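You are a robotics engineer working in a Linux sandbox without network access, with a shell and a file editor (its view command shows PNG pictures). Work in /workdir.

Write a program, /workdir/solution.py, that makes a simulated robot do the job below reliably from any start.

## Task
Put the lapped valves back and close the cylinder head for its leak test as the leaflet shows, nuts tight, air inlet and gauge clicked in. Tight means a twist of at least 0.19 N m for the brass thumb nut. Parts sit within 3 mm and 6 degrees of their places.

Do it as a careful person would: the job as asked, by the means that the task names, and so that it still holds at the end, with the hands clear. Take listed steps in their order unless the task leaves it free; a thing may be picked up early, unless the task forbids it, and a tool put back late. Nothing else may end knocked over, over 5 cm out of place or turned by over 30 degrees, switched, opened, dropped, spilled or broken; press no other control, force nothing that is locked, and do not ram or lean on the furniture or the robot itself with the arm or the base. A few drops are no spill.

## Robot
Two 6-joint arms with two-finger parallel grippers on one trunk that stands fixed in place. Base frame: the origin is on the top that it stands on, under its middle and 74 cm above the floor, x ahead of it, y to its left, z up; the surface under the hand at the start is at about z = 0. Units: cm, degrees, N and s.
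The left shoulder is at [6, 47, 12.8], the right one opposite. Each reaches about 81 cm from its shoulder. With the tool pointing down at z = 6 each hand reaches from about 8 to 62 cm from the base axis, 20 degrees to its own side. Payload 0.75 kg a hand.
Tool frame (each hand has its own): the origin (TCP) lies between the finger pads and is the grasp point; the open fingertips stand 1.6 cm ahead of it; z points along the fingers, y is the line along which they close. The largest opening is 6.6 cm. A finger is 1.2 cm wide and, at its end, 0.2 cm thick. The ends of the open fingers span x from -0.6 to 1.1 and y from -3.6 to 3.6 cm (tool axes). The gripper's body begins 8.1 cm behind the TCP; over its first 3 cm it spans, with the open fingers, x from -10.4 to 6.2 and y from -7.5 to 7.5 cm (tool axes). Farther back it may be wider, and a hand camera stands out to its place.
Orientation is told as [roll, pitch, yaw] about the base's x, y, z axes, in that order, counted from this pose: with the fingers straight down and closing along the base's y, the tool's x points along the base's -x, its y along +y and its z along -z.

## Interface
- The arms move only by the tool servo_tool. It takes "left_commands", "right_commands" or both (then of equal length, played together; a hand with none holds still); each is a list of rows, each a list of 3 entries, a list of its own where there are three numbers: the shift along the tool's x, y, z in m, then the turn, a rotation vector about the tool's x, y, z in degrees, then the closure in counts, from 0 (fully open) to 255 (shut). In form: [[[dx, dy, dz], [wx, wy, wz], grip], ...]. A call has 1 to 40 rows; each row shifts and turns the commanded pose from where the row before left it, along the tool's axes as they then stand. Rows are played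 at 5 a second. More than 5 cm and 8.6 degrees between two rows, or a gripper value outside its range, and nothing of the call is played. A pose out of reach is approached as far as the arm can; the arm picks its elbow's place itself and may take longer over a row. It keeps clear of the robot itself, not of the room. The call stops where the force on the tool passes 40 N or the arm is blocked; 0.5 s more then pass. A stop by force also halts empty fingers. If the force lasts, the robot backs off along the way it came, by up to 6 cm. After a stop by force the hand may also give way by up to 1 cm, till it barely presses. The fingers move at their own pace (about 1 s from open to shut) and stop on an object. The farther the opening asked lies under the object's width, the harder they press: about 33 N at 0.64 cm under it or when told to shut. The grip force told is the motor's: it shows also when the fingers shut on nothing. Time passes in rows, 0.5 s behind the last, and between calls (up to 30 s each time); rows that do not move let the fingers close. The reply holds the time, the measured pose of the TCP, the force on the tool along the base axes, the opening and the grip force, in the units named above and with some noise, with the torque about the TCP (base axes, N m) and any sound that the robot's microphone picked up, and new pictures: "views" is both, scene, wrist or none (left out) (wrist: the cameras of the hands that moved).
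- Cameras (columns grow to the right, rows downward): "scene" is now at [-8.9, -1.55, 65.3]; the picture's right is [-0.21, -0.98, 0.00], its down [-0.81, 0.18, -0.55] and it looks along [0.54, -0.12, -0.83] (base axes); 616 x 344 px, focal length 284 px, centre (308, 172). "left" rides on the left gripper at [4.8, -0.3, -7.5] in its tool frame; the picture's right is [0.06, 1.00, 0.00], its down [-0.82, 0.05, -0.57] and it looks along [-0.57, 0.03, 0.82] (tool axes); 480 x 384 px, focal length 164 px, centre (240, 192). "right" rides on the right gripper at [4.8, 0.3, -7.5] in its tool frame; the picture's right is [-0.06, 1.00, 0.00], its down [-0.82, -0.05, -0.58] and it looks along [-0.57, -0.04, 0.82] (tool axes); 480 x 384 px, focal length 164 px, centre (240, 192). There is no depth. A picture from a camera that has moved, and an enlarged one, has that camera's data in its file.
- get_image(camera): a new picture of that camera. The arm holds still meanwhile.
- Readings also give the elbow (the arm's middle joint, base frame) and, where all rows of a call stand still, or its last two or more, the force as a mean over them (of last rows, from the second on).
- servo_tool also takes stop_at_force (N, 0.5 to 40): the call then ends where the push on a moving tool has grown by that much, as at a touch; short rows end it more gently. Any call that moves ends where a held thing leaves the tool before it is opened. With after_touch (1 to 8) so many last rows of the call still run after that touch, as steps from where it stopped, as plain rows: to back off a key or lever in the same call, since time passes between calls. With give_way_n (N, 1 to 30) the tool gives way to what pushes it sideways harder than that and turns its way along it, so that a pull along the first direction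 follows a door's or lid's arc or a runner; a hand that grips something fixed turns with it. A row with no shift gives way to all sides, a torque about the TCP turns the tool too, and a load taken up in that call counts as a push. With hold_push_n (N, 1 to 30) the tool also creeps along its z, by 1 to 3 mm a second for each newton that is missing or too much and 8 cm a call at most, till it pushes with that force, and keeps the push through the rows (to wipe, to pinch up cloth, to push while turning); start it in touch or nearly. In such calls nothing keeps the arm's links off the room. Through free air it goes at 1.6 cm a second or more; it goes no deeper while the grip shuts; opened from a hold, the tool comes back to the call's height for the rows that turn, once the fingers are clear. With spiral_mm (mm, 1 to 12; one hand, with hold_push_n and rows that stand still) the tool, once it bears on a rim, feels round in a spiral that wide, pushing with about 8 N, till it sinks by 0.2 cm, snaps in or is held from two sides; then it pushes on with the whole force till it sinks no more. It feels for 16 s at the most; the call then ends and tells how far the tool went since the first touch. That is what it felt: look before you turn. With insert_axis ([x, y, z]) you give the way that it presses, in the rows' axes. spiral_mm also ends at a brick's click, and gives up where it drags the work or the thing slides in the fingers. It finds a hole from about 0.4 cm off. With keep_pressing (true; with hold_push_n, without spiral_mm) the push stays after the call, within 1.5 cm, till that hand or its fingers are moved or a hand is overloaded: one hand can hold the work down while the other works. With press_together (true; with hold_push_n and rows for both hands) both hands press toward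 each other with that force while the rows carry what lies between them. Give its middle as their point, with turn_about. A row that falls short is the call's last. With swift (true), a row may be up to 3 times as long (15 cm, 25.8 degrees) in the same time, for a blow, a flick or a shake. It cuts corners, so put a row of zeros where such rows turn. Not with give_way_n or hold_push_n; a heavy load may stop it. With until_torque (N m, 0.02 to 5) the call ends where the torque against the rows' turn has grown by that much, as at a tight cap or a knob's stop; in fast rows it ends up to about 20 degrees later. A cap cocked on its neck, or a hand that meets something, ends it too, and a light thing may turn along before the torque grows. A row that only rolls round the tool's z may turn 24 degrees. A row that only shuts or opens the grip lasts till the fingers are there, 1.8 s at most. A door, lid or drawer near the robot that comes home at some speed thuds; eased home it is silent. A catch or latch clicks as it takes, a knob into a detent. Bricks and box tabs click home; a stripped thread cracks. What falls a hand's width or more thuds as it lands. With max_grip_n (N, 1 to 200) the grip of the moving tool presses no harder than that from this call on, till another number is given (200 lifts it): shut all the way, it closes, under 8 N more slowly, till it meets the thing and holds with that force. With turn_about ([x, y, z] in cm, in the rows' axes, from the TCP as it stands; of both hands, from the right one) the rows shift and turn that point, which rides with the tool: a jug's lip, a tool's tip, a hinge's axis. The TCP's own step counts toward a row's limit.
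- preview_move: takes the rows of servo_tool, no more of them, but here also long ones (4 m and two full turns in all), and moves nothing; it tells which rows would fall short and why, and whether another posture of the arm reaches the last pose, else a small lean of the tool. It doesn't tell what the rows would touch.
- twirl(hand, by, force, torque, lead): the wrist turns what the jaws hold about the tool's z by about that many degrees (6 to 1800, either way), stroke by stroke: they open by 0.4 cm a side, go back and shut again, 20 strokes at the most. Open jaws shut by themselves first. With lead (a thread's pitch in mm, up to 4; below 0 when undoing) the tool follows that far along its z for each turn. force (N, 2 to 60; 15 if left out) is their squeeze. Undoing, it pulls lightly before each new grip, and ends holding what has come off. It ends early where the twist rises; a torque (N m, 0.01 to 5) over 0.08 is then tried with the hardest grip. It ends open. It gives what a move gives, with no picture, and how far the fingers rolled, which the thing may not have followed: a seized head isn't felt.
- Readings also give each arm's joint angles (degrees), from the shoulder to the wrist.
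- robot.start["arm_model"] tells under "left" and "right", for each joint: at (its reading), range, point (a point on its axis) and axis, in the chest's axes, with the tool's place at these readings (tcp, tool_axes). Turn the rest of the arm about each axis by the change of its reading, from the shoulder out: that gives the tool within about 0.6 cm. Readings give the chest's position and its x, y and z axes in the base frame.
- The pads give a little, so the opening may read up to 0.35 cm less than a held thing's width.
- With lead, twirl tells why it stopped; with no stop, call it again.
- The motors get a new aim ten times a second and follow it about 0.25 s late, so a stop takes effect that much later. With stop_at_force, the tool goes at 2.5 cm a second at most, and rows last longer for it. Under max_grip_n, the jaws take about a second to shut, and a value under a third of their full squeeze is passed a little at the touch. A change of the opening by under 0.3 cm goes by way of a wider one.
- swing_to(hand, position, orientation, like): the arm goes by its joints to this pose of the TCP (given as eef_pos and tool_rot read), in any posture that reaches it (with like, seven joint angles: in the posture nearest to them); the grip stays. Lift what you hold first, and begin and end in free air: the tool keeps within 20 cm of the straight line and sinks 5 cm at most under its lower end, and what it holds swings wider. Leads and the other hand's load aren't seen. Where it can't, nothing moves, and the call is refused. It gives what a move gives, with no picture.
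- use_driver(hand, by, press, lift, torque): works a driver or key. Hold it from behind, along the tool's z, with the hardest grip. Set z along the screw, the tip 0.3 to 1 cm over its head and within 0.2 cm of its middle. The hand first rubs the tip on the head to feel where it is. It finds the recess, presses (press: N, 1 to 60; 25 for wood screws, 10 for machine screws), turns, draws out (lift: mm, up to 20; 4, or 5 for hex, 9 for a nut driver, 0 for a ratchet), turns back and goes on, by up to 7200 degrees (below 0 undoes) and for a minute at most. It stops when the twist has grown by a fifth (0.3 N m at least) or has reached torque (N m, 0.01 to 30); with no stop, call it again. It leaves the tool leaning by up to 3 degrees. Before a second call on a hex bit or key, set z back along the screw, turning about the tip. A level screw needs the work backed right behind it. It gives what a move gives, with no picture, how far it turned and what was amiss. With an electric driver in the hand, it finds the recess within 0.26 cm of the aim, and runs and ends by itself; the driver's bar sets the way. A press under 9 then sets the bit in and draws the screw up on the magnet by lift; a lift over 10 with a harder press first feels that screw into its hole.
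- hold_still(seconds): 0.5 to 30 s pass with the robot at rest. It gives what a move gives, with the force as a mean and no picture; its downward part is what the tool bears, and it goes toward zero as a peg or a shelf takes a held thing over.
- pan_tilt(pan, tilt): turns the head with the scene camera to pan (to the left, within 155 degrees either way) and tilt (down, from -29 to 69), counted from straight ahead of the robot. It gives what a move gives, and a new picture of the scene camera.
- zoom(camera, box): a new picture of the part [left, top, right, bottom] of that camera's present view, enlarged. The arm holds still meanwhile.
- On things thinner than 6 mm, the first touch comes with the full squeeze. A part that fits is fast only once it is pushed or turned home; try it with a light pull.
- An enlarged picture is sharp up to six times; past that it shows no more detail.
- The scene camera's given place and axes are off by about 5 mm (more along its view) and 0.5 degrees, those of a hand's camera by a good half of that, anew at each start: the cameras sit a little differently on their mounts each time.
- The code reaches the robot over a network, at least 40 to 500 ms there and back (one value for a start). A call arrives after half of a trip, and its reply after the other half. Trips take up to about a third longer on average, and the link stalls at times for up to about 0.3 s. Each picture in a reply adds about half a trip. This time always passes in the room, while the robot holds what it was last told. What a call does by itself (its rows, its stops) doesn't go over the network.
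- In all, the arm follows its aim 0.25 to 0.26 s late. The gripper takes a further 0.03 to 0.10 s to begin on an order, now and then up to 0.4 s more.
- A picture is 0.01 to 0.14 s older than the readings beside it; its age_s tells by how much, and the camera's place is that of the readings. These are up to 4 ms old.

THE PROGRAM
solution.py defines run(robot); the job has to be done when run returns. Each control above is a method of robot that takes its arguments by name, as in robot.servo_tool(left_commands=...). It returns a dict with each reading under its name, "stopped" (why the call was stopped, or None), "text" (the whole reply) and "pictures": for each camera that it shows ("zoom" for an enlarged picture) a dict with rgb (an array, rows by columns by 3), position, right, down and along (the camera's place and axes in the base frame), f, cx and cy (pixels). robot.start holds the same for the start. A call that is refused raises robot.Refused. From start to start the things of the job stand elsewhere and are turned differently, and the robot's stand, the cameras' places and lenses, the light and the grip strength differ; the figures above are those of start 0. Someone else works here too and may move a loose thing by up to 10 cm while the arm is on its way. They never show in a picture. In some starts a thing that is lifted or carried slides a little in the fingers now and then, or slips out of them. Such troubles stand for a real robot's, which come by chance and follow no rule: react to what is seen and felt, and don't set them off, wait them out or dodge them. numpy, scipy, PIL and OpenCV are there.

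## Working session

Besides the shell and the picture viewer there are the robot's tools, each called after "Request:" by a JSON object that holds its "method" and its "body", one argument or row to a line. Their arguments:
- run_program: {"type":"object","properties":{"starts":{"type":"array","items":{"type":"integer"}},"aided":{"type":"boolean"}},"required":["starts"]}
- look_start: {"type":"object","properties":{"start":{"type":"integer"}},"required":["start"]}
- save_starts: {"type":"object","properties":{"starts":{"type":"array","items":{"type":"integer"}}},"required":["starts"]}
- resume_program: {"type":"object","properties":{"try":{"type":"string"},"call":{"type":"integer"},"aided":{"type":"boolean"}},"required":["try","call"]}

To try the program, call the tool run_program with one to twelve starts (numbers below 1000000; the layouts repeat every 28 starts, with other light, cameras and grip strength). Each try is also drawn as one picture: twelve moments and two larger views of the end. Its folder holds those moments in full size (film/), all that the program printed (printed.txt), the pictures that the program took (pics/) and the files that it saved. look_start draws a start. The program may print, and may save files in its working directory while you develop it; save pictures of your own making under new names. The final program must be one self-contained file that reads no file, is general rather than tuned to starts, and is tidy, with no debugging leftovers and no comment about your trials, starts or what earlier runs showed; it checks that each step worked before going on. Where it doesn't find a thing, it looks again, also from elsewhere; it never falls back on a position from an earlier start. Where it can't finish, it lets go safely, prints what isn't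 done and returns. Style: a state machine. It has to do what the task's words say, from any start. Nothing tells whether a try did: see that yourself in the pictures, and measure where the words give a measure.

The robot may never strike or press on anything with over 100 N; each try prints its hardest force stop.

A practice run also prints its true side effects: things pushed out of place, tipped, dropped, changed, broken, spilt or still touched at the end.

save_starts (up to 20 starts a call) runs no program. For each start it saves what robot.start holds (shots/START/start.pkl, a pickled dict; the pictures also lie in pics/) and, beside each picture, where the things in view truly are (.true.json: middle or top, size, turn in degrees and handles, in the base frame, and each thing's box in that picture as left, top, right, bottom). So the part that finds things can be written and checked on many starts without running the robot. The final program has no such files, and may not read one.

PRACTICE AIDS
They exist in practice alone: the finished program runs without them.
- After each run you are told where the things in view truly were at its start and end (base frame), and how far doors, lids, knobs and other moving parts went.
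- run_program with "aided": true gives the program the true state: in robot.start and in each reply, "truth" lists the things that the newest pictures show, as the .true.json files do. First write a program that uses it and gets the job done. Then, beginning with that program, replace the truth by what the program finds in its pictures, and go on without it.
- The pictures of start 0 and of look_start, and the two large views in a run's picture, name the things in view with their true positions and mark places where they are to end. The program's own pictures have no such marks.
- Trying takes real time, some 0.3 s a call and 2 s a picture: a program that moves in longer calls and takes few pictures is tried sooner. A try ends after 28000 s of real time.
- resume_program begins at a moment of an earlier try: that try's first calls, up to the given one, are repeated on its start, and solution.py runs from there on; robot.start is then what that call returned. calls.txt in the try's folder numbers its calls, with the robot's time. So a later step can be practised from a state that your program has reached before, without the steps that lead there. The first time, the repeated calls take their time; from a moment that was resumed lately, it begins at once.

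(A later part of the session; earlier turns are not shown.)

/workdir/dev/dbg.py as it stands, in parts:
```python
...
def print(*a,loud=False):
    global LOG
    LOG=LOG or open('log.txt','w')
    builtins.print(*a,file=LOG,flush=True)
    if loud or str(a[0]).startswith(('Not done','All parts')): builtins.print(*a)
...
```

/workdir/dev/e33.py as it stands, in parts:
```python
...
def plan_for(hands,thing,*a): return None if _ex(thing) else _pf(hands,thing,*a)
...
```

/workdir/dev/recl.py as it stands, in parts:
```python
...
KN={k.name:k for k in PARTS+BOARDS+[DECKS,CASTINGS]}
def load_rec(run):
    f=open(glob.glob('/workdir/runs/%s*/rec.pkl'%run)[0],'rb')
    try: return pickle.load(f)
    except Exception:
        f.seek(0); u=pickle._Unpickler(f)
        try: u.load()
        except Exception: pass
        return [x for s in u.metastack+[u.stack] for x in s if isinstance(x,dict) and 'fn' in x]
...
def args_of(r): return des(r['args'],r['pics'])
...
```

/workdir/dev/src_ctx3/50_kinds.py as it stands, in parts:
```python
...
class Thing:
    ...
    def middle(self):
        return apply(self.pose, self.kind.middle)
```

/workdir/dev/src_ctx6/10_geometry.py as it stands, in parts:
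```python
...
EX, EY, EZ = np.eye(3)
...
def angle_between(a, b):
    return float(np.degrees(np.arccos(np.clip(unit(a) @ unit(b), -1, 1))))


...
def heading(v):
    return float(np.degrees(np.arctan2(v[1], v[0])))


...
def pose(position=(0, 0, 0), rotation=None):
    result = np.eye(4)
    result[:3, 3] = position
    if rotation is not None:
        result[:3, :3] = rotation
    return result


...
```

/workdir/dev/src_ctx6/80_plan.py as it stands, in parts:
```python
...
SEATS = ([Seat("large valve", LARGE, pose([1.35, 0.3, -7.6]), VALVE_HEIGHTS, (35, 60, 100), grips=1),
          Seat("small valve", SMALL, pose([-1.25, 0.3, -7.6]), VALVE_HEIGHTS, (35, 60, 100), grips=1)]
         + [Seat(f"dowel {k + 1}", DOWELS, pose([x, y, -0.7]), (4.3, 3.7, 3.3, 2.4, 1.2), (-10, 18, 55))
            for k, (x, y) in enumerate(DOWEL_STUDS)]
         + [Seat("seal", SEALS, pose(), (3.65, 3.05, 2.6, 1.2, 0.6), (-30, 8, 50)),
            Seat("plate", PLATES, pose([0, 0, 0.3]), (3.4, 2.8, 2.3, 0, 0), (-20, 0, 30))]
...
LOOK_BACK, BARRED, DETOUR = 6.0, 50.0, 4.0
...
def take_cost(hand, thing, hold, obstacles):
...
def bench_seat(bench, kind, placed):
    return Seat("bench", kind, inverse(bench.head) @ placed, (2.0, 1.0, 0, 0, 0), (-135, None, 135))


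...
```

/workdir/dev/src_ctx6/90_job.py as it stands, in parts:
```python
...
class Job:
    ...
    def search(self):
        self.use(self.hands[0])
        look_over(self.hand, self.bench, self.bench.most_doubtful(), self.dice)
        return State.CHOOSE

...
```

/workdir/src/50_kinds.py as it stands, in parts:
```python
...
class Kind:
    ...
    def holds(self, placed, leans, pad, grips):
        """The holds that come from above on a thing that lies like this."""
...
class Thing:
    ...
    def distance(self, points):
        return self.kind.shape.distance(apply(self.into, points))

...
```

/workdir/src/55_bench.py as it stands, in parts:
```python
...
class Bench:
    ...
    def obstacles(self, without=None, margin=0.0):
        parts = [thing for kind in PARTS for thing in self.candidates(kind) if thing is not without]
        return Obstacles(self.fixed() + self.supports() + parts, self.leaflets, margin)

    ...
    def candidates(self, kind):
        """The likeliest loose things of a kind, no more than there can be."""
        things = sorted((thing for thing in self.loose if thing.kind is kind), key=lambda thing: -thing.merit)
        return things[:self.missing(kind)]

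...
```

Request:
{"method": "run_program", "body": {
  "starts": [168,170,174,177,179,184,187,191],
  "aided": true
}}

```text
start 168: the program ran to its end; ended at 1000 s after 447 calls; force stops 0; side effects: lt dowel0 on the floor; picture: runs/033_start168/film.png
truly, at the start (base frame, cm): large lapped valve middle [8.8, -13.3, 0.7], turned -26.0 degrees; small lapped valve middle [13.6, -4.0, 0.6], turned -72.0 degrees; hollow dowel middle [14.8, -15.7, 1.0], turned 46.0 degrees; hollow dowel middle [31.6, -24.6, 1.0], turned 115.0 degrees; red rubber seal middle [37.5, 8.8, 1.4], turned -70.0 degrees; blue test plate middle [44.9, -36.4, 1.4], turned 127.0 degrees; brass thumb nut middle [7.1, -30.8, 1.6], turned -78.0 degrees; brass thumb nut middle [13.3, -36.4, 1.6], turned 76.0 degrees; brass thumb nut middle [49.3, -14.9, 1.6], turned -113.0 degrees; brass thumb nut middle [39.7, -21.3, 1.6], turned -100.0 degrees; yellow air inlet middle [37.0, -26.7, 2.2], turned 5.0 degrees; pressure gauge middle [19.7, -21.6, 2.5], turned 121.0 degrees; white roller middle [32.3, -48.6, 1.6], turned -180.0 degrees; new blue roller middle [23.3, -48.6, 1.6], turned -180.0 degrees; black lamp surround middle [46.5, 46.0, 0.7], turned -90.0 degrees; long reflector middle [36.5, 39.4, 1.0], turned -90.0 degrees
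truly, at the end (base frame, cm): large lapped valve middle [-3.3, -11.5, 0.8], turned -163.0 degrees; small lapped valve middle [11.1, -3.3, 0.7], turned 171.0 degrees; hollow dowel middle [13.5, -16.6, 0.6], turned 170.0 degrees; red rubber seal middle [36.1, 4.4, 1.0], turned -74.0 degrees; blue test plate middle [43.0, -34.1, 1.4], turned 134.0 degrees; brass thumb nut middle [17.4, -13.1, 1.2], turned 16.0 degrees; brass thumb nut middle [13.3, -36.4, 1.6], turned 76.0 degrees; brass thumb nut middle [15.8, -18.7, 1.2], turned 71.0 degrees; brass thumb nut middle [39.7, -21.3, 1.6], turned -100.0 degrees; yellow air inlet middle [36.0, -27.0, 0.7], turned -7.0 degrees; pressure gauge middle [7.3, -26.7, 2.1], turned -128.0 degrees; new blue roller middle [23.3, -57.4, 1.6], turned -180.0 degrees; new blue roller middle [23.3, -53.0, 1.6], turned -180.0 degrees; white roller middle [32.3, -57.4, 1.6], turned -180.0 degrees; spacer ring middle [26.5, -68.0, 0.6], turned -90.0 degrees; white roller middle [32.3, -53.0, 1.6], turned -180.0 degrees
All parts gauge:ok/3 inlet:ok/3 nut:LOST/11 dowel:ok/7 seal:ok/3 plate:ok/3 valve:LOST/11 valve:ok/4 nut:ok/7 dowel:ok/5

start 170: the program ran to its end; ended at 1076 s after 417 calls; force stops 0; side effects: none; picture: runs/033_start170/film.png
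truly, at the start (base frame, cm): large lapped valve middle [13.9, -0.3, 0.7], turned 4.0 degrees; small lapped valve middle [47.8, 1.6, 0.6], turned -50.0 degrees; red rubber seal middle [36.5, 3.6, 1.4], turned -88.0 degrees; blue test plate middle [41.1, -12.4, 1.4], turned -80.0 degrees; brass thumb nut middle [42.1, -21.5, 1.6], turned 3.0 degrees; brass thumb nut middle [42.4, -43.2, 1.6], turned -31.0 degrees; brass thumb nut middle [49.4, -26.1, 1.6], turned 38.0 degrees; brass thumb nut middle [37.7, -38.0, 1.6], turned -77.0 degrees; yellow air inlet middle [21.5, -39.9, 3.0], turned 114.0 degrees; pressure gauge middle [20.8, -31.0, 2.5], turned -13.0 degrees; nut board middle [23.4, -38.3, 0.9], turned -79.0 degrees; black lamp surround middle [46.5, 41.0, 0.7], turned -90.0 degrees; long reflector middle [36.5, 34.4, 1.0], turned -90.0 degrees; white roller middle [32.3, -53.6, 1.6], turned -180.0 degrees; tail lamp leaflet middle [63.6, 41.0, 13.3], turned -90.0 degrees; new blue roller middle [23.3, -53.6, 1.6], turned -180.0 degrees
truly, at the end (base frame, cm): large lapped valve middle [17.9, 8.6, 0.8], turned -93.0 degrees; small lapped valve middle [55.8, 8.0, 0.7], turned -51.0 degrees; hollow dowel middle [10.2, -22.1, 0.6], turned 14.0 degrees; hollow dowel middle [12.3, -23.6, 0.6], turned -15.0 degrees; red rubber seal middle [35.8, 0.0, 1.5], turned -92.0 degrees; blue test plate middle [38.9, -9.8, 2.3], turned -87.0 degrees; brass thumb nut middle [42.1, -21.5, 1.6], turned 3.0 degrees; brass thumb nut middle [30.0, -30.5, 1.2], turned 4.0 degrees; brass thumb nut middle [49.4, -26.1, 1.6], turned 38.0 degrees; brass thumb nut middle [18.3, -17.8, 1.2], turned -106.0 degrees; yellow air inlet middle [27.7, -28.4, 1.9], turned -169.0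 degrees; pressure gauge middle [21.9, -31.0, 1.9], turned -39.0 degrees; new blue roller middle [23.3, -62.4, 1.6], turned -180.0 degrees; new blue roller middle [23.3, -58.0, 1.6], turned -180.0 degrees; new blue roller middle [23.3, -53.6, 1.6], turned -180.0 degrees; white roller middle [32.3, -62.4, 1.6], turned -180.0 degrees
All parts gauge:LOST/11 inlet:ok/3 nut:ok/5 dowel:ok/4 seal:ok/5 plate:LOST/11 valve:LOST/11 valve:ok/3 nut:LOST/11 dowel:ok/7

start 174: the program crashed; ended at 494 s after 259 calls; force stops 0; side effects: none; picture: runs/033_start174/film.png
truly, at the start (base frame, cm): large lapped valve middle [44.4, -7.4, 0.7], turned -141.0 degrees; small lapped valve middle [12.5, -2.4, 0.6], turned 167.0 degrees; hollow dowel middle [24.0, 6.1, 1.8], turned 114.0 degrees; hollow dowel middle [18.9, -1.3, 1.0], turned 26.0 degrees; red rubber seal middle [37.8, 5.1, 1.4], turned -90.0 degrees; blue test plate middle [43.8, -30.2, 1.4], turned 62.0 degrees; brass thumb nut middle [40.0, -43.1, 1.6], turned 116.0 degrees; brass thumb nut middle [44.5, -13.5, 1.6], turned -143.0 degrees; brass thumb nut middle [9.9, -33.3, 1.6], turned 51.0 degrees; brass thumb nut middle [50.0, -6.5, 1.6], turned 170.0 degrees; yellow air inlet middle [52.7, -41.3, 2.2], turned -45.0 degrees; pressure gauge middle [18.2, -16.1, 2.5], turned -108.0 degrees; black lamp surround middle [46.5, 46.0, 0.7], turned -90.0 degrees; long reflector middle [36.5, 39.4, 1.0], turned -90.0 degrees; nut board middle [27.3, -34.6, 0.9], turned -90.0 degrees; tail lamp leaflet middle [63.6, 46.0, 13.3], turned -90.0 degrees
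truly, at the end (base frame, cm): large lapped valve middle [44.4, -7.4, 0.7], turned -141.0 degrees; small lapped valve middle [7.8, -0.8, 0.7], turned -171.0 degrees; hollow dowel middle [24.0, 6.1, 1.8], turned 114.0 degrees; hollow dowel middle [20.0, -2.0, 1.0], turned 27.0 degrees; red rubber seal middle [37.8, 5.1, 1.4], turned -90.0 degrees; blue test plate middle [43.8, -30.2, 1.4], turned 62.0 degrees; brass thumb nut middle [37.7, -33.5, 1.6], turned -93.0 degrees; brass thumb nut middle [44.5, -13.5, 1.6], turned -143.0 degrees; brass thumb nut middle [9.9, -33.3, 1.6], turned 51.0 degrees; brass thumb nut middle [50.0, -6.5, 1.6], turned 170.0 degrees; yellow air inlet middle [47.2, -37.1, 0.7], turned -124.0 degrees; pressure gauge middle [18.5, -10.8, 2.5], turned 146.0 degrees; long reflector middle [36.5, 39.4, 1.0], turned -90.0 degrees; black lamp surround middle [46.5, 46.0, 0.7], turned -90.0 degrees; clear stop bulb middle [25.0, 27.0, 3.1], turned -90.0 degrees; orange indicator bulb middle [30.5, 27.0, 2.9], turned -90.0 degrees
Traceback (most recent call last):
  File "solution.py", line 2519, in run
    try: drops(j)
         ~~~~~^^^
  File "solution.py", line 2552, in drops
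    j.load=None; j.park(); print('All parts',' '.join(out))
                 ~~~~~~^^
  File "solution.py", line 2037, in park
    self.go(PARKED[self.hand.side])
    ~~~~~~~^^^^^^^^^^^^^^^^^^^^^^^^
  File "solution.py", line 2526, in falling
    if j.load is None or j.plan.seat not in SEATS: return go(q)
                                                          ~~^^^
  File "solution.py", line 2032, in go
    self.hand.follow(route(self.hand, q, self.bench.obstacles(margin=margin), self.load))
    ~~~~~~~~~~~~~~~~^^^^^^^^^^^^^^^^^^^^^^^^^^^^^^^^^^^^^^^^^^^^^^^^^^^^^^^^^^^^^^^^^^^^^
  File "solution.py", line 289, in follow
    self.play(commands, **options)
    ~~~~~~~~~^^^^^^^^^^^^^^^^^^^^^
  File "solution.py", line 269, in play
    self.send(rows[first:first + 40], reached[min(first + 40, len(rows))], learn and first + 40 >= len(rows))
    ~~~~~~~~~^^^^^^^^^^^^^^^^^^^^^^^^^^^^^^^^^^^^^^^^^^^^^^^^^^^^^^^^^^^^^^^^^^^^^^^^^^^^^^^^^^^^^^^^^^^^^^^^
  File "solution.py", line 255, in send
    raise Interrupted(reply["stopped"] or "out of reach")
<run_path>.Interrupted: out of reach

start 177: the program ran to its end; ended at 1085 s after 422 calls; force stops 1, the hardest at 40 N; side effects: none; picture: runs/033_start177/film.png
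truly, at the start (base frame, cm): large lapped valve middle [6.3, -16.0, 0.7], turned 64.0 degrees; small lapped valve middle [10.2, -2.4, 0.6], turned 135.0 degrees; hollow dowel middle [12.1, 7.0, 1.0], turned 26.0 degrees; red rubber seal middle [41.9, 7.2, 1.4], turned -77.0 degrees; blue test plate middle [45.3, -34.4, 1.4], turned -166.0 degrees; brass thumb nut middle [12.2, -31.3, 1.6], turned 74.0 degrees; brass thumb nut middle [25.1, -51.1, 2.2], turned -178.0 degrees; brass thumb nut middle [50.5, -42.8, 1.6], turned 80.0 degrees; brass thumb nut middle [27.8, -33.0, 2.4], turned 180.0 degrees; yellow air inlet middle [17.7, -39.3, 2.2], turned 140.0 degrees; pressure gauge middle [41.4, -5.6, 2.5], turned 121.0 degrees; black lamp surround middle [46.5, 46.0, 0.7], turned -90.0 degrees; nut board middle [29.5, -34.0, 0.9], turned -94.0 degrees; long reflector middle [36.5, 39.4, 1.0], turned -90.0 degrees; tail lamp leaflet middle [63.6, 46.0, 13.3], turned -90.0 degrees; white roller middle [29.1, -50.9, 1.6], turned 174.0 degrees
truly, at the end (base frame, cm): large lapped valve middle [-2.7, -5.9, 0.7], turned 22.0 degrees; small lapped valve middle [2.4, -9.9, 0.7], turned 127.0 degrees; hollow dowel middle [21.1, 9.4, 1.4], turned 87.0 degrees; red rubber seal middle [39.5, 2.2, 0.9], turned -74.0 degrees; blue test plate middle [44.1, -34.7, 1.4], turned -165.0 degrees; brass thumb nut middle [12.2, -31.3, 1.6], turned 74.0 degrees; brass thumb nut middle [26.1, -50.1, 2.2], turned -177.0 degrees; brass thumb nut middle [50.5, -42.8, 1.6], turned 80.0 degrees; brass thumb nut middle [24.3, -24.6, 1.2], turned -82.0 degrees; yellow air inlet middle [25.6, -39.2, 2.1], turned -42.0 degrees; pressure gauge middle [43.5, -9.7, 2.1], turned 96.0 degrees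; white roller middle [28.2, -59.6, 1.6], turned 174.0 degrees; new blue roller middle [19.3, -58.7, 1.6], turned 174.0 degrees; white roller middle [28.7, -55.3, 1.6], turned 174.0 degrees; new blue roller middle [19.7, -54.3, 1.6], turned 174.0 degrees; spacer ring middle [26.5, -68.0, 0.6], turned -90.0 degrees
All parts gauge:ok/3 inlet:LOST/11 nut:LOST/11 dowel:ok/6 seal:ok/5 plate:ok/3 valve:LOST/11 valve:ok/3 nut:LOST/11 dowel:ok/8

start 179: the program ran to its end; ended at 1205 s after 416 calls; force stops 0; side effects: none; picture: runs/033_start179/film.png
truly, at the start (base frame, cm): large lapped valve middle [12.3, 9.4, 0.7], turned 50.0 degrees; small lapped valve middle [12.4, -6.9, 0.6], turned 148.0 degrees; hollow dowel middle [40.6, -7.3, 1.0], turned -90.0 degrees; hollow dowel middle [42.5, -0.9, 1.0], turned 162.0 degrees; red rubber seal middle [38.6, 7.5, 1.4], turned -90.0 degrees; blue test plate middle [41.4, -32.9, 1.4], turned -73.0 degrees; brass thumb nut middle [50.4, -24.7, 1.6], turned 8.0 degrees; brass thumb nut middle [7.4, -29.4, 1.6], turned -22.0 degrees; brass thumb nut middle [52.1, -41.1, 1.6], turned -89.0 degrees; brass thumb nut middle [45.3, -13.6, 1.6], turned 94.0 degrees; pressure gauge middle [48.7, -5.3, 2.5], turned -153.0 degrees; valve block middle [21.2, 7.9, 1.6], turned -62.0 degrees; nut board middle [27.3, -34.6, 0.9], turned -90.0 degrees; seal rest middle [38.3, 6.5, 0.6], turned -90.0 degrees; orange indicator bulb middle [30.5, 22.0, 2.9], turned -90.0 degrees; clear stop bulb middle [25.0, 22.0, 3.1], turned -90.0 degrees
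truly, at the end (base frame, cm): large lapped valve middle [5.4, 17.2, 0.8], turned 110.0 degrees; small lapped valve middle [8.5, -9.7, 0.7], turned 123.0 degrees; hollow dowel middle [53.8, 10.0, 0.6], turned -144.0 degrees; red rubber seal middle [36.9, -2.4, 3.0], turned -78.0 degrees; blue test plate middle [39.5, -27.4, 1.4], turned -69.0 degrees; brass thumb nut middle [50.4, -24.7, 1.6], turned 8.0 degrees; brass thumb nut middle [16.0, -15.3, 1.2], turned 82.0 degrees; brass thumb nut middle [52.1, -41.1, 1.6], turned -89.0 degrees; brass thumb nut middle [42.6, -13.5, 1.6], turned 80.0 degrees; yellow air inlet middle [53.9, -21.0, 0.7], turned 6.0 degrees; pressure gauge middle [39.3, 0.4, 2.5], turned -175.0 degrees; new blue roller middle [23.3, -57.4, 1.6], turned 180.0 degrees; new blue roller middle [23.3, -53.0, 1.6], turned 180.0 degrees; white roller middle [32.3, -57.4, 1.6], turned 180.0 degrees; spacer ring middle [26.5, -68.0, 0.6], turned -90.0 degrees; white roller middle [32.3, -53.0, 1.6], turned 180.0 degrees
All parts gauge:ok/3 inlet:LOST/11 nut:LOST/11 dowel:LOST/11 seal:ok/4 plate:ok/3 valve:LOST/11 valve:ok/3 nut:ok/4 dowel:LOST/11

start 184: the program ran to its end; ended at 911 s after 402 calls; force stops 0; side effects: none; picture: runs/033_start184/film.png
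truly, at the start (base frame, cm): large lapped valve middle [13.0, -4.9, 0.7], turned -141.0 degrees; small lapped valve middle [29.3, 6.5, 0.6], turned -35.0 degrees; hollow dowel middle [20.1, 5.4, 1.0], turned -69.0 degrees; hollow dowel middle [15.1, -16.9, 1.0], turned -117.0 degrees; red rubber seal middle [41.5, -3.3, 1.4], turned -64.0 degrees; blue test plate middle [43.4, -44.3, 1.4], turned -171.0 degrees; brass thumb nut middle [10.8, -26.4, 1.6], turned -5.0 degrees; brass thumb nut middle [16.3, -25.9, 1.6], turned -145.0 degrees; brass thumb nut middle [43.9, -29.7, 1.6], turned -122.0 degrees; brass thumb nut middle [38.0, -34.6, 1.6], turned 106.0 degrees; yellow air inlet middle [14.7, -30.6, 2.2], turned -97.0 degrees; pressure gauge middle [49.0, -21.2, 2.5], turned -84.0 degrees; long reflector middle [36.5, 29.4, 1.0], turned -90.0 degrees; black lamp surround middle [46.5, 36.0, 0.7], turned -90.0 degrees; nut board middle [27.3, -44.6, 0.9], turned -90.0 degrees; new blue roller middle [23.3, -58.6, 1.6], turned -180.0 degrees
truly, at the end (base frame, cm): large lapped valve middle [18.7, -12.2, 0.8], turned -54.0 degrees; small lapped valve middle [14.6, -10.2, 0.7], turned -26.0 degrees; hollow dowel middle [24.7, -1.4, 1.8], turned -85.0 degrees; hollow dowel middle [18.0, -18.1, 0.6], turned -125.0 degrees; red rubber seal middle [37.7, -9.4, 1.2], turned -55.0 degrees; blue test plate middle [38.5, -38.5, 2.3], turned -152.0 degrees; brass thumb nut middle [8.6, -38.5, 1.2], turned -123.0 degrees; brass thumb nut middle [16.3, -25.9, 1.6], turned -144.0 degrees; brass thumb nut middle [11.8, -18.4, 1.1], turned 173.0 degrees; brass thumb nut middle [52.2, -28.0, 1.1], turned -164.0 degrees; yellow air inlet middle [18.9, -29.4, 0.7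], turned -50.0 degrees; pressure gauge middle [44.0, -21.0, 2.1], turned -64.0 degrees; new blue roller middle [23.3, -63.0, 1.6], turned -180.0 degrees; new blue roller middle [23.3, -58.6, 1.6], turned -180.0 degrees; new blue roller middle [23.3, -67.4, 1.6], turned -180.0 degrees; white roller middle [32.3, -63.0, 1.6], turned -180.0 degrees
All parts gauge:ok/3 inlet:LOST/11 nut:ok/4 dowel:ok/3 seal:ok/3 plate:ok/3 valve:ok/4 valve:ok/7 nut:ok/4 dowel:ok/3

start 187: the program ran to its end; ended at 1078 s after 456 calls; force stops 1, the hardest at 50 N; side effects: lt dowel0 on the floor; picture: runs/033_start187/film.png
truly, at the start (base frame, cm): large lapped valve middle [5.8, -17.3, 0.7], turned 91.0 degrees; small lapped valve middle [13.8, 8.6, 0.7], turned 171.0 degrees; hollow dowel middle [29.3, 0.2, 1.0], turned 157.0 degrees; red rubber seal middle [38.4, 10.6, 1.4], turned -86.0 degrees; blue test plate middle [43.5, -15.6, 1.4], turned -63.0 degrees; brass thumb nut middle [22.7, -0.4, 1.6], turned -11.0 degrees; brass thumb nut middle [27.1, -43.7, 1.6], turned -165.0 degrees; brass thumb nut middle [15.1, -35.9, 1.6], turned 162.0 degrees; brass thumb nut middle [11.7, -11.1, 1.6], turned 77.0 degrees; yellow air inlet middle [40.8, -0.9, 2.2], turned -8.0 degrees; pressure gauge middle [49.9, -39.6, 2.5], turned 174.0 degrees; white roller middle [32.3, -48.6, 1.6], turned -180.0 degrees; worn brown roller middle [41.3, -48.6, 1.6], turned -180.0 degrees; white roller middle [32.3, -53.0, 1.6], turned -180.0 degrees; long reflector middle [36.5, 39.4, 1.0], turned -90.0 degrees; nut board middle [27.3, -34.6, 0.9], turned -90.0 degrees
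truly, at the end (base frame, cm): large lapped valve middle [-0.8, -16.6, 0.8], turned 87.0 degrees; small lapped valve middle [15.4, 12.0, 0.7], turned -179.0 degrees; hollow dowel middle [29.0, -3.6, 1.0], turned 150.0 degrees; red rubber seal middle [36.8, 6.2, 1.4], turned -87.0 degrees; blue test plate middle [43.1, -28.3, 1.4], turned 88.0 degrees; brass thumb nut middle [22.7, -0.4, 1.6], turned -11.0 degrees; brass thumb nut middle [9.7, -16.7, 1.6], turned -133.0 degrees; brass thumb nut middle [15.1, -35.9, 1.6], turned 162.0 degrees; yellow air inlet middle [35.8, -0.8, 0.7], turned 76.0 degrees; pressure gauge middle [11.3, -21.3, 1.5], turned 61.0 degrees; new blue roller middle [23.3, -57.4, 1.6], turned -180.0 degrees; new blue roller middle [23.3, -53.0, 1.6], turned -180.0 degrees; white roller middle [32.3, -57.4, 1.6], turned -180.0 degrees; spacer ring middle [26.5, -68.0, 0.6], turned -90.0 degrees; white roller middle [32.3, -53.0, 1.6], turned -180.0 degrees; pulley nut middle [33.0, -68.0, 0.7], turned -90.0 degrees
All parts gauge:ok/4 inlet:ok/4 nut:LOST/11 dowel:ok/7 seal:ok/3 plate:LOST/11 valve:ok/3 valve:ok/3 nut:ok/6 dowel:ok/8

start 191: the program ran to its end; ended at 1406 s after 461 calls; force stops 0; side effects: none; picture: runs/033_start191/film.png
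truly, at the start (base frame, cm): large lapped valve middle [33.8, -0.5, 0.7], turned 111.0 degrees; small lapped valve middle [42.9, -7.3, 0.6], turned 174.0 degrees; red rubber seal middle [46.5, 5.4, 1.4], turned -95.0 degrees; blue test plate middle [45.5, -23.1, 1.4], turned -94.0 degrees; brass thumb nut middle [37.2, -25.0, 1.6], turned -140.0 degrees; brass thumb nut middle [14.6, -11.2, 1.6], turned 159.0 degrees; brass thumb nut middle [31.8, -24.8, 1.6], turned -62.0 degrees; brass thumb nut middle [11.5, -26.0, 1.6], turned 171.0 degrees; yellow air inlet middle [11.3, -32.9, 2.2], turned -117.0 degrees; pressure gauge middle [36.5, -11.9, 2.5], turned -116.0 degrees; black lamp surround middle [46.5, 46.0, 0.7], turned -90.0 degrees; long reflector middle [36.5, 39.4, 1.0], turned -90.0 degrees; worn brown roller middle [41.3, -48.6, 1.6], turned -180.0 degrees; white roller middle [32.3, -48.6, 1.6], turned -180.0 degrees; nut board middle [27.3, -34.6, 0.9], turned -90.0 degrees; tail lamp leaflet middle [63.6, 46.0, 13.3], turned -90.0 degrees
truly, at the end (base frame, cm): large lapped valve middle [27.0, -1.4, 0.8], turned 114.0 degrees; small lapped valve middle [13.3, 9.6, 0.7], turned 4.0 degrees; hollow dowel middle [8.7, -22.6, 0.6], turned -34.0 degrees; hollow dowel middle [26.1, 17.6, 0.6], turned 122.0 degrees; red rubber seal middle [43.1, 2.2, 0.9], turned -90.0 degrees; blue test plate middle [42.8, -22.9, 1.4], turned -91.0 degrees; brass thumb nut middle [37.1, -24.9, 1.6], turned -138.0 degrees; brass thumb nut middle [15.7, -13.1, 1.6], turned -177.0 degrees; brass thumb nut middle [31.8, -24.8, 1.6], turned -62.0 degrees; brass thumb nut middle [0.3, -13.5, 1.2], turned -15.0 degrees; yellow air inlet middle [14.4, -26.3, 0.7],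 turned -15.0 degrees; pressure gauge middle [49.1, -4.7, 2.1], turned 74.0 degrees; new blue roller middle [23.3, -57.4, 1.6], turned -180.0 degrees; new blue roller middle [23.3, -53.0, 1.6], turned -180.0 degrees; white roller middle [32.3, -57.4, 1.6], turned -180.0 degrees; spacer ring middle [26.5, -68.0, 0.6], turned -90.0 degrees
All parts gauge:LOST/11 inlet:LOST/11 nut:LOST/11 dowel:ok/5 seal:LOST/11 plate:ok/3 valve:LOST/11 valve:ok/8 nut:LOST/11 dowel:LOST/11
```

```bash
cd /workdir && cat > dev/cases.py <<'E'
import sys,re,glob
want=sys.argv[2] if len(sys.argv)>2 else 'LOST'
W=int(sys.argv[3]) if len(sys.argv)>3 else 12
for f in sorted(glob.glob('/workdir/runs/%s*/log.txt'%sys.argv[1])):
    L=open(f).read().split('\n'); cur=[]
    for l in L:
        cur.append(l)
        if l.startswith('RESULT'):
            if re.search(want,l):
                name=l.split()[1].split(':')[0]; print('==',f.split('/')[-2],l)
                k=next((i for i,x in enumerate(cur) if x.startswith('DROP')),0); out=[]; empty=[]
                for x in cur[k:]:
                    if x.startswith('   seen'):
                        d=x.split()[-1]; m=[p.strip() for p in re.sub(r' leaf .*','',x[7:]).split('|') if name in p]
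                        if m: out.append(' '.join(empty)+' '+d+' '+'|'.join(m)); empty=[]
                        else: empty.append(d)
                    elif x.startswith(('DROP','   plan','   look ','   look:','   GAP')) or (re.match(r'^[a-z_]+: ',x) and 'let fall' not in x) or 'look2 False' in x:
                        out.append((' '.join(empty)+' ' if empty else '')+x.strip()); empty=[]
                out.append(' '.join(empty))
                for x in out[:W]: print('  ',re.sub(r'(\d\.\d)\d\b(?=[ \]].*\])',r'\1',x)[:170])
            cur=[]
E
python3 dev/cases.py 033 LOST 8
```

```text
== 033_start168 RESULT nut:LOST/11
   DROP thumb nut [13.5 -22.9 16.37]
    d21 thumb nut [13.2 -36.2 1.60] t0 0.72
    d22 thumb nut [39.5 -20.7 1.60] t0 0.83
    d23 thumb nut [49.0 -14.2 1.6] t0 0.84|thumb nut [39.4 -20.7 1.60] t0 0.70
    d24 thumb nut [13.2 -36.2 1.60] t0 0.83
    d25 thumb nut [39.5 -20.8 1.6] t0 0.80|thumb nut [49.0 -14.2 1.60] t0 0.70
    d26 thumb nut [49.0 -14.2 1.6] t0 0.82|thumb nut [39.4 -20.8 1.60] t0 0.71
    d27 thumb nut [13.3 -36.1 1.60] t0 0.81
== 033_start168 RESULT valve:LOST/11
   DROP large valve [14.5 -2.2 11.18]
    d67 small valve [18.8 -7.3 0.66] t80 0.44
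    d68 large valve [54.3 -15.9 0.7] t80 0.45|small valve [54.1 -9.1 0.66] t82 0.31
    d69 large valve [20.7 -46.9 1.35] t83 0.33
   d70 d71 d72 d73
== 033_start170 RESULT gauge:LOST/11
   DROP gauge [23.2 -25.7 17.56]
   d5 d6 d7 d8 d9 d10 d11 d12 d13
== 033_start170 RESULT plate:LOST/11
   DROP plate [33.4 -9.9 19.78]
    d61 plate [38.1 -9.2 1.40] t0 0.42
   plan plate [38.1 -9.2 1.40] -> plate right lean -15 z2.2 depth 0.65 cost 2.9
   look: NOT FOUND plate [38.1 -9.2 1.4]  true[0.7 -0.6 0.90] d62
   d63 d64 d65 d66 d67 d68 d69 d70
== 033_start170 RESULT valve:LOST/11
   DROP large valve [18.5 -7.8 14.35]
   d74 d75 small valve [47.0 2.2 0.66] t83 0.62
   d76 d77 d78 large valve [50.6 -47.8 0.7] t90 0.43|small valve [54.0 -41.5 0.66] t88 0.31
   plan large valve [50.6 -47.8 0.75] -> bench right lean 98 z4.4 depth 0.30 cost 9.5
   look: NOT FOUND large valve [50.6 -47.8 0.7]  true[-2.8 49.4 -0.15] d79
    d80 small valve [17.6 -31.2 0.6] t82 0.33|small valve [24.4 -27.1 1.86] t85 0.31
   d81 d82 d83
== 033_start170 RESULT nut:LOST/11
   DROP thumb nut [31.4 -26.2 17.23]
    d95 thumb nut [41.4 -20.7 1.6] t0 0.79|thumb nut [48.7 -25.3 1.6] t0 0.72|thumb nut [38.3 -10.5 1.20] t96 0.46
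   plan thumb nut [38.3 -10.5 1.20] -> bench right lean 112 z2.6 depth 0.30 cost 17.0
   look: NOT FOUND thumb nut [38.3 -10.5 1.2]  true[3.7 -10.9 0.40] d96
    d97 thumb nut [41.4 -20.8 1.6] t0 0.71|thumb nut [37.8 -7.1 1.20] t91 0.31
    d98 thumb nut [17.6 -17.2 1.20] t90 0.59
    d99 thumb nut [41.4 -20.7 1.6] t0 0.81|thumb nut [48.7 -25.3 1.60] t0 0.76
    d100 thumb nut [17.7 -17.2 1.20] t85 0.55
== 033_start174 RESULT nut:LOST/11
   DROP thumb nut [29.3 -21.2 17.74]
    d22 thumb nut [43.4 -12.4 1.6] t0 0.76|thumb nut [48.7 -5.3 1.60] t0 0.70
    d23 thumb nut [9.3 -33.0 1.60] t0 0.80
    d24 thumb nut [43.5 -12.4 1.6] t0 0.75|thumb nut [48.7 -5.3 1.60] t0 0.70
    d25 thumb nut [9.3 -33.0 1.60] t0 0.80
    d26 thumb nut [43.5 -12.5 1.6] t0 0.75|thumb nut [48.7 -5.3 1.60] t0 0.74
    d27 thumb nut [9.3 -33.0 1.60] t0 0.86
    d28 thumb nut [43.5 -12.4 1.6] t0 0.98|thumb nut [48.8 -5.3 1.60] t0 0.74
== 033_start174 RESULT dowel:LOST/4
   DROP dowel [22.0 -5.5 15.08]
   d34 search: out of reach
   search: out of reach
   recover: out of reach
   recover: out of reach
   recover: out of reach
   
== 033_start177 RESULT inlet:LOST/11
   DROP air inlet [22.1 -34.3 14.64]
    d13 air inlet [25.9 -39.8 1.50] t89 0.42
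   plan air inlet [25.9 -39.8 1.50] -> air inlet right lean 82 z2.4 depth 0.25 cost 6.3
   look: NOT FOUND air inlet [25.9 -39.8 1.5]  true[-0.3 0.6 0.60] d14
   d15 d16 d17 air inlet [24.7 -39.0 3.65] t0 0.30
   d18 d19 d20 d21 air inlet [25.4 -39.3 1.50] t95 0.53
   plan air inlet [25.4 -39.3 1.50] -> air inlet right lean 82 z2.4 depth 0.25 cost 7.0
   look air inlet d [0.0 -0.0 0.42] z 1.92 tilt 108 merit 0.49 d22
== 033_start177 RESULT nut:LOST/11
   DROP thumb nut [26.0 -19.9 18.64]
    d26 thumb nut [12.1 -31.6 1.6] t0 0.80|thumb nut [24.2 -24.9 1.20] t90 0.60
    d27 thumb nut [50.4 -43.0 1.60] t0 0.98
    d28 thumb nut [25.0 -51.3 2.20] t0 0.96
    d29 thumb nut [24.3 -25.4 1.20] t94 0.43
    d30 thumb nut [12.1 -31.6 1.60] t0 0.84
    d31 thumb nut [50.4 -43.0 1.60] t0 0.78
    d32 thumb nut [25.0 -51.3 2.20] t0 0.74
== 033_start177 RESULT valve:LOST/11
   DROP large valve [11.7 -16.5 15.09]
   d68 d69 large valve [53.6 -19.2 0.6] t83 0.42|large valve [50.9 -42.5 0.75] t80 0.31
   d70 d71 large valve [10.0 -2.5 0.66] t83 0.40
   d72 d73 d74 small valve [10.1 -2.7 0.66] t83 0.51
    d75 large valve [53.4 -4.3 0.7] t82 0.35|small valve [54.1 7.9 0.66] t86 0.35
   d76
== 033_start177 RESULT nut:LOST/11
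   DROP thumb nut [29.0 -46.0 14.24]
    d92 thumb nut [24.2 -24.9 1.20] t93 0.43
    d93 thumb nut [50.4 -43.0 1.60] t0 0.78
    d94 thumb nut [12.1 -31.6 1.6] t0 0.80|thumb nut [24.2 -24.9 1.20] t90 0.67
    d95 thumb nut [50.4 -43.0 1.6] t0 0.83|thumb nut [36.5 -40.7 1.20] t84 0.33
    d96 thumb nut [24.2 -24.9 1.20] t93 0.43
    d97 thumb nut [12.1 -31.5 1.60] t0 0.80
    d98 thumb nut [50.4 -43.0 1.60] t0 0.77
== 033_start179 RESULT inlet:LOST/11
   DROP air inlet [31.7 -16.1 17.49]
   d13 d14 d15 d16 d17 d18 air inlet [53.8 -21.1 0.69] t91 0.42
    d19 air inlet [54.3 -21.0 0.70] t89 0.43
    d20 air inlet [53.8 -21.0 0.70] t89 0.43
    d21 air inlet [53.8 -21.1 0.70] t90 0.45
   
== 033_start179 RESULT nut:LOST/11
   DROP thumb nut [37.3 -14.1 15.70]
    d25 thumb nut [50.4 -24.8 1.60] t0 0.72
    d26 thumb nut [26.0 5.3 4.40] t92 0.36
    d27 thumb nut [7.4 -29.4 1.60] t0 0.85
    d28 thumb nut [50.4 -24.8 1.60] t0 0.98
    d29 thumb nut [52.0 -41.2 1.60] t0 0.96
    d30 thumb nut [7.4 -29.5 1.6] t0 0.97|thumb nut [21.1 -28.5 2.00] t97 0.40
   plan thumb nut [21.1 -28.5 2.00] -> bench right lean -60 z2.6 depth 0.30 cost 6.1
== 033_start179 RESULT dowel:LOST/11
   DROP dowel [31.9 -12.2 17.67]
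   d38 d39 d40 dowel [40.0 -0.1 0.57] t86 0.52
    d41 dowel [39.9 -0.9 0.57] t90 0.34
   d42 d43 d44 d45 d46
== 033_start179 RESULT valve:LOST/11
   DROP large valve [17.0 3.6 13.80]
   d68 d69 small valve [12.6 -7.0 0.66] t82 0.44
   d70 d71 large valve [55.0 -29.8 0.66] t83 0.38
   d72 d73 large valve [55.5 -8.6 0.75] t81 0.35
    d74 large valve [19.4 -43.9 0.75] t83 0.36
   plan large valve [19.4 -43.9 0.75] -> bench right lean 112 z4.4 depth 0.30 cost 7.5
   look: NOT FOUND large valve [19.4 -43.9 0.7]  true[-7.0 37.0 -0.15] d75
   d76
== 033_start179 RESULT dowel:LOST/11
   DROP dowel [40.0 -7.1 13.66]
    d102 dowel [54.4 -6.2 0.5] t89 0.89|dowel [46.6 6.6 0.57] t90 0.70
   plan dowel [46.6 6.6 0.57] -> dowel 1 left lean 52 z1.6 depth 0.15 cost 8.2
   look dowel d [-0.1 0.4 0.32] z 0.89 tilt 90 merit 0.53 d103
   GAP WRONG
   plan dowel [46.5 6.8 0.75] -> dowel 1 left lean 52 z1.6 depth 0.15 cost 7.3
   look: NOT FOUND dowel [46.5 6.8 0.7]  true[7.2 3.1 -0.15] d105
   d106 d107 dowel [55.1 -31.4 0.5] t91 0.47|dowel [33.5 -43.0 0.57] t102 0.36
== 033_start184 RESULT inlet:LOST/11
   DROP air inlet [18.8 -26.6 16.36]
    d13 air inlet [16.9 -27.1 0.70] t88 0.43
    d14 air inlet [16.8 -27.1 0.70] t92 0.45
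    d15 air inlet [16.8 -27.1 0.70] t93 0.44
    d16 air inlet [16.8 -27.0 0.70] t94 0.43
    d17 air inlet [16.8 -27.1 0.70] t93 0.46
    d18 air inlet [16.8 -27.1 0.70] t93 0.42
    d19 air inlet [16.8 -27.1 0.70] t90 0.37
== 033_start187 RESULT nut:LOST/11
   DROP thumb nut [21.6 -15.5 17.12]
    d26 thumb nut [22.0 -0.5 1.60] t0 0.82
    d27 thumb nut [14.7 -36.0 1.6] t0 0.83|thumb nut [26.8 -43.7 1.60] t0 0.72
    d28 thumb nut [26.8 -43.6 1.60] t0 0.83
    d29 thumb nut [22.0 -0.4 1.60] t0 0.80
    d30 thumb nut [14.7 -35.9 1.6] t0 0.81|thumb nut [26.8 -43.6 1.60] t0 0.73
    d31 thumb nut [22.0 -0.5 1.60] t0 0.83
    d32 thumb nut [26.8 -43.6 1.60] t0 0.96
== 033_start187 RESULT plate:LOST/11
   DROP plate [33.1 -12.9 19.30]
   d58 d59 d60 d61 d62 d63 d64 plate [42.4 -28.1 1.40] t0 0.43
   plan plate [42.4 -28.1 1.40] -> plate right lean 0 z2.2 depth 0.65 cost 0.3
   look: NOT FOUND plate [42.4 -28.1 1.4]  true[0.6 -0.1 0.00] d65
   d66 d67
== 033_start191 RESULT gauge:LOST/11
   DROP gauge [40.7 -16.4 18.34]
   d13 d14 d15
== 033_start191 RESULT inlet:LOST/11
   DROP air inlet [16.7 -24.8 15.62]
    d19 air inlet [14.1 -26.5 0.70] t94 0.47
    d20 air inlet [14.2 -26.5 0.70] t93 0.48
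    d21 air inlet [14.2 -26.5 0.70] t89 0.45
    d22 air inlet [14.2 -26.4 0.70] t89 0.45
    d23 air inlet [14.1 -26.4 0.70] t88 0.45
    d24 air inlet [14.1 -26.4 0.70] t89 0.44
    d25 air inlet [14.2 -26.5 0.70] t91 0.46
== 033_start191 RESULT nut:LOST/11
   DROP thumb nut [20.9 -19.4 17.70]
    d31 thumb nut [31.5 -25.0 1.6] t0 0.98|thumb nut [36.9 -25.2 1.60] t0 0.67
    d32 thumb nut [14.4 -11.3 1.60] t0 0.81
    d33 thumb nut [31.5 -24.9 1.6] t0 0.83|thumb nut [37.0 -25.2 1.60] t0 0.68
    d34 thumb nut [14.4 -11.3 1.60] t0 0.98
    d35 thumb nut [31.5 -24.9 1.6] t0 0.84|thumb nut [36.9 -25.2 1.60] t0 0.80
    d36 thumb nut [31.5 -24.9 1.6] t0 0.97|thumb nut [36.9 -25.2 1.60] t0 0.69
    d37 thumb nut [14.4 -11.3 1.60] t0 0.98
== 033_start191 RESULT seal:LOST/11
   DROP seal [36.5 -2.4 15.02]
   d57 d58 seal [41.9 1.3 1.35] t0 0.38
   plan seal [41.9 1.3 1.35] -> seal right lean 22 z0.1 depth 0.45 cost 3.4
   look: NOT FOUND seal [41.9 1.3 1.3]  true[1.4 1.1 -0.45] d59
   d60 d61 d62 d63 seal [43.3 2.2 1.35] t0 0.79
   plan seal [43.3 2.2 1.35] -> seal right lean -8 z0.1 depth 0.10 cost 2.3
   look seal d [-0.0 -0.0 -0.38] z 0.97 tilt 9 merit 0.81 d64
   plan seal [43.3 2.1 0.97] -> seal right lean -15 z0.1 depth 0.45 cost 2.4
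== 033_start191 RESULT valve:LOST/11
   DROP large valve [35.1 -1.1 12.28]
    d79 large valve [26.8 -1.5 0.75] t81 0.46
    d80 large valve [26.9 -1.7 0.66] t81 0.43
    d81 small valve [26.8 -1.5 0.66] t80 0.48
    d82 large valve [42.7 -7.5 0.66] t84 0.46
    d83 large valve [42.8 -7.6 0.6] t84 0.45|small valve [33.4 -7.8 1.86] t87 0.42
    d84 small valve [42.9 -7.7 0.6] t85 0.42|small valve [54.1 -2.8 0.66] t83 0.37
   plan large valve [33.4 -7.8 1.86] -> large valve right lean 68 z6.7 depth 0.30 cost 3.9
== 033_start191 RESULT nut:LOST/11
   DROP thumb nut [24.3 -17.5 18.60]
    d107 thumb nut [31.5 -25.0 1.6] t0 0.96|thumb nut [36.9 -25.1 1.6] t0 0.80|thumb nut [42.6 -25.6 1.20] t88 0.35
    d108 thumb nut [36.8 -25.1 1.6] t0 0.96|thumb nut [31.5 -25.0 1.60] t0 0.82
    d109 thumb nut [36.8 -25.1 1.6] t0 0.96|thumb nut [31.5 -24.9 1.60] t0 0.82
    d110 thumb nut [36.9 -25.1 1.6] t0 0.87|thumb nut [31.5 -24.9 1.60] t0 0.66
    d111 thumb nut [31.5 -24.9 1.6] t0 0.75|thumb nut [36.9 -25.1 1.60] t0 0.71
    d112 thumb nut [36.9 -25.2 1.6] t0 0.72|thumb nut [31.5 -25.0 1.60] t0 0.42
    d113 thumb nut [36.8 -25.1 1.6] t0 0.82|thumb nut [31.4 -24.9 1.60] t0 0.81
== 033_start191 RESULT dowel:LOST/11
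   DROP dowel [26.0 12.3 12.85]
   d119 d120 dowel [8.7 -22.9 0.57] t93 0.48
    d121 dowel [27.8 14.3 0.57] t91 0.37
    d122 dowel [13.8 -28.4 0.5] t89 0.46|dowel [8.8 -22.9 0.57] t91 0.42
   plan dowel [13.8 -28.4 0.57] -> bench right lean -90 z1.6 depth 0.15 cost 12.1
   look: NOT FOUND dowel [13.8 -28.4 0.57]  d123
    d124 dowel [8.6 -22.8 0.57] t89 0.63
    d125 dowel [8.1 -22.5 0.57] t91 0.44
```

```bash
cd /workdir/dev && cat > s4.py <<'E'
# why no plan: s4.py run kind x y
from recl import *
import sys,collections
run,kn=sys.argv[1],sys.argv[2]; at=np.array(sys.argv[3:5],float)
R=load_rec(run); kind=KN[kn]
for r in R:
    if r['fn']!='choose' or not r['todo'][0].startswith(kn): continue
    b,hands=args_of(r)
    ts=[t for t in b.loose if t.kind is kind and np.linalg.norm(t.middle[:2]-at)<1.5]
    if ts: break
t=ts[0]; seat=[s for s in SEATS if s.kind is kind][0]; ob=b.obstacles(t)
print('thing',t.middle,'tilt',t.tilt,'head',heading(t.pose[:3,2]),'merit',t.merit,'cand',t in b.candidates(kind),'head',b.head[:3,3])
print('near',[(o.kind.name,o.middle.round(1),round(float(o.distance(t.corners).min()),1),round(o.merit,2)) for o in ob.things if o.distance(t.corners).min()<5])
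t0=time.time(); p=plan_for(hands,t,seat,b); print('plan',p and (p.cost,p.seat.name,p.hold.lean),time.time()-t0)
st=bench_seat(b,kind,pose())
res=[]
for h in st.holds(t):
    c=take_cost(hands[0],t,h,ob); res.append((c,h.lean,h.depth,h.centre[2],round(angle_between((t.pose@h.tool)[:3,2],-EZ))))
res.sort(); print(len(res),sum(r[0]<BARRED for r in res),'feasible leans',sorted({(r[1]) for r in res if r[0]<BARRED})); print(np.array(res[:4]))
E
python3 s4.py 033_start184 "air inlet" 16.8 -27.1; python3 s4.py 033_start191 "air inlet" 14.1 -26.5;  python3 s4.py 033_start177 "thumb nut" 24.2 -24.9; python3 s4.py 033_start170 "thumb nut" 17.6 -17.2; python3 s4.py 033_start179 "air inlet" 53.8 -21.1; python3 s4.py 033_start191 "large valve" 26.8 -1.5; cat ../src/45_gripper.py
```

```text
thing [ 16.9  -27.12   0.7 ] tilt 88.02148314922918 head 27.88184838419141 merit 0.42581129047671373 cand True head [ 27.22 -23.89  10.2 ]
near [('cylinder head', array([ 27.7, -22.4,   5.1]), 2.3, 1.0), ('base plate', array([ 27.2, -22.4,   0.8]), 0.8, 1.0), ('thumb nut', array([ 15.2, -24.6,   1.6]), 1.6, np.float64(0.8)), ('thumb nut', array([  9.7, -25. ,   1.6]), 4.7, np.float64(0.8))]
plan None 12.032918453216553
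588 0 feasible leans []
[[  53.    127.5     0.45    2.4    40.  ]
 [  53.01  127.5     0.25    2.4    40.  ]
 [  53.52 -105.      0.25    2.4    23.  ]
 [  53.76 -105.      0.25    2.4    32.  ]]
thing [ 14.17 -26.53   0.7 ] tilt 94.26254098624595 head 73.69921218425537 merit 0.4698340216584922 cand True head [ 28.07 -15.39  10.2 ]
near [('thumb nut', array([ 11.2, -26.1,   1.6]), 1.4, np.float64(0.7))]
plan None 11.483856201171875
552 0 feasible leans []
[[ 52.8   97.5    0.25   2.4   27.  ]
 [ 53.03  90.     0.25   2.4   27.  ]
 [ 53.09 105.     0.7    2.4   13.  ]
 [ 53.12 105.     0.45   2.4   13.  ]]
thing [ 24.21 -24.92   1.2 ] tilt 90.26953190350591 head -171.91814096324399 merit 0.5997430632281451 cand True head [ 28.22 -15.45  10.2 ]
near [('cylinder head', array([ 28.7, -14. ,   5.1]), 1.9, 1.0), ('nut board', array([ 29.4, -34.3,   0.8]), 0.5, np.float64(0.64)), ('base plate', array([ 28.2, -14. ,   0.8]), 0.4, 1.0)]
plan None 5.64517879486084
768 0 feasible leans []
[[ 50.   -82.5    0.55   0.9    8.  ]
 [ 50.   -82.5    0.55   0.9   10.  ]
 [ 50.   -82.5    0.55   0.9   10.  ]
 [ 50.   -82.5    0.55   0.9   17.  ]]
thing [ 17.69 -17.18   1.2 ] tilt 87.40565856080667 head -17.282241027837802 merit 0.5200146344243749 cand True head [ 27.65 -19.52  10.2 ]
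near [('cylinder head', array([ 28.1, -18.1,   5.1]), 2.1, 1.0), ('base plate', array([ 27.6, -18. ,   0.8]), 0.6, 1.0)]
plan (np.float64(18.189402722769074), 'bench', np.float64(112.5)) 6.663451194763184
784 120 feasible leans [np.float64(-135.0), np.float64(-127.5), np.float64(-120.0), np.float64(-112.5), np.float64(-105.0), np.float64(97.5), np.float64(105.0), np.float64(112.5), np.float64(120.0), np.float64(127.5), np.float64(135.0)]
[[  0.24 112.5    0.3    0.9   25.  ]
 [  0.27 120.     0.3    0.9   33.  ]
 [  0.27 105.     0.3    0.9   19.  ]
 [  0.28 105.     0.3    0.9   19.  ]]
thing [ 53.86 -21.11   0.69] tilt 91.24926114030605 head 91.35463076967164 merit 0.4248611551376489 cand True head [ 28.38 -15.32  10.2 ]
near [('thumb nut', array([ 50.4, -24.9,   1.6]), 2.4, np.float64(0.72))]
plan None 9.570487260818481
576 0 feasible leans []
[[53.43 45.    0.7   2.4  52.  ]
 [53.76 45.    0.45  2.4  52.  ]
 [54.03 45.    0.25  2.4  52.  ]
 [54.15 52.5   0.7   2.4  41.  ]]
thing [26.82 -1.55  0.75] tilt 80.65272255613381 head 19.727172674049726 merit 0.45513850352003893 cand True head [ 28.07 -15.39  10.2 ]
near [('cylinder head', array([ 28.6, -13.9,   5.1]), 3.1, 1.0), ('valve block', array([24.8,  6.3,  1.6]), 0.1, np.float64(0.68)), ('base plate', array([ 28.1, -13.9,   0.8]), 1.5, 1.0)]
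plan None 26.68592882156372
2472 0 feasible leans []
[[ 50.  -60.    0.8   4.4  21. ]
 [ 50.  -60.    0.8   4.4  22. ]
 [ 50.  -60.    0.8   4.4  22. ]
 [ 50.  -60.    0.8   4.4  25. ]]
# --------------------------------------------------------------------------------------------
# The gripper, in the tool frame
# --------------------------------------------------------------------------------------------

PAD_MIDDLE, FINGER_END = 0.3, 1.6
FINGER_SECTIONS = [(1.6, -0.15, 0.87, 0.25), (-3.6, -1.4, 2.35, 2.35), (-5.3, -2.0, 3.7, 2.8), (-8.0, -2.0, 2.6, 2.9)]
HAND_BLOCKS = [((-2.7, 2.7), (-7.7, 7.7), (-11.5, -8.0)), ((2.7, 6.2), (-1.3, 1.3), (-10.0, -7.2)),
               ((-10.4, -2.7), (-2.3, 2.3), (-14.5, -9.0)), ((-3.5, 3.5), (-3.5, 3.5), (-23.0, -11.5))]
FINGER_SHADOWS = [[(-0.15, 0, 1.6), (0.87, 0, 1.6), (0.87, 0.2, 1.6), (2.2, 0, -3.6), (2.2, 2.35, -3.6), (-1.4, 0, -3.6)],
                  [(3.25, 0.6, -5.3), (3.25, 4.5, -5.3), (2.2, 0, -3.6), (-1.4, 0, -3.6), (-2, 0, -8), (-2, 6, -8)]]


def finger_corners(gap, side):
    """The four corners of each section of one finger."""
    return np.array([[[x, side * (gap / 2 + y), z] for x, y in ((x0, 0), (x1, 0), (x1, thick), (x0, thick))]
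                     for z, x0, x1, thick in FINGER_SECTIONS])


def finger_skin():
    """Points on the skin of one shut finger, set closer toward its end."""
    corners, points = finger_corners(0, 1), []
    for z in np.r_[np.arange(1.6, -1.7, -0.4), np.arange(-2.3, -8, -0.8)]:
        loop = np.array([np.interp(-z, -corners[:, 0, 2], column) for column in corners.reshape(-1, 12).T])
        loop = loop.reshape(4, 3)
        points += [loop + t * (np.roll(loop, 1, 0) - loop) for t in (0, 1 / 3, 2 / 3)]
    return np.vstack(points)


def block_points(spans, pitch=1.6):
    axes = [np.linspace(low, high, int((high - low) / pitch) + 2) for low, high in spans]
    points = np.stack(np.meshgrid(*axes), -1).reshape(-1, 3)
    return points[(np.isclose(points, points.min(0)) | np.isclose(points, points.max(0))).any(1)]


FINGER_SKIN = finger_skin()
HAND_POINTS = np.vstack([block_points(spans) for spans in HAND_BLOCKS])


def finger_points(gap):
    finger = FINGER_SKIN + EY * gap / 2
    return np.vstack([finger, finger * [1, -1, 1]])


def finger_marks(gap):
    """The edges of the pads that a hand's own camera sees."""
    lines = [((-0.12, 1.58), (0.84, 1.58)), ((-0.12, 1.58), (-0.65, -1.4)), ((0.84, 1.58), (1.2, 0.1)),
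             ((0.43, -0.56), (0.25, -1.6)), ((0.43, -0.56), (0.71, -1.6))]
    return Lines([stroke([a[0], side * gap / 2, a[1]], [b[0], side * gap / 2, b[1]], pitch=0.08, trim=0.08)
                  for a, b in lines for side in (1, -1)])
```

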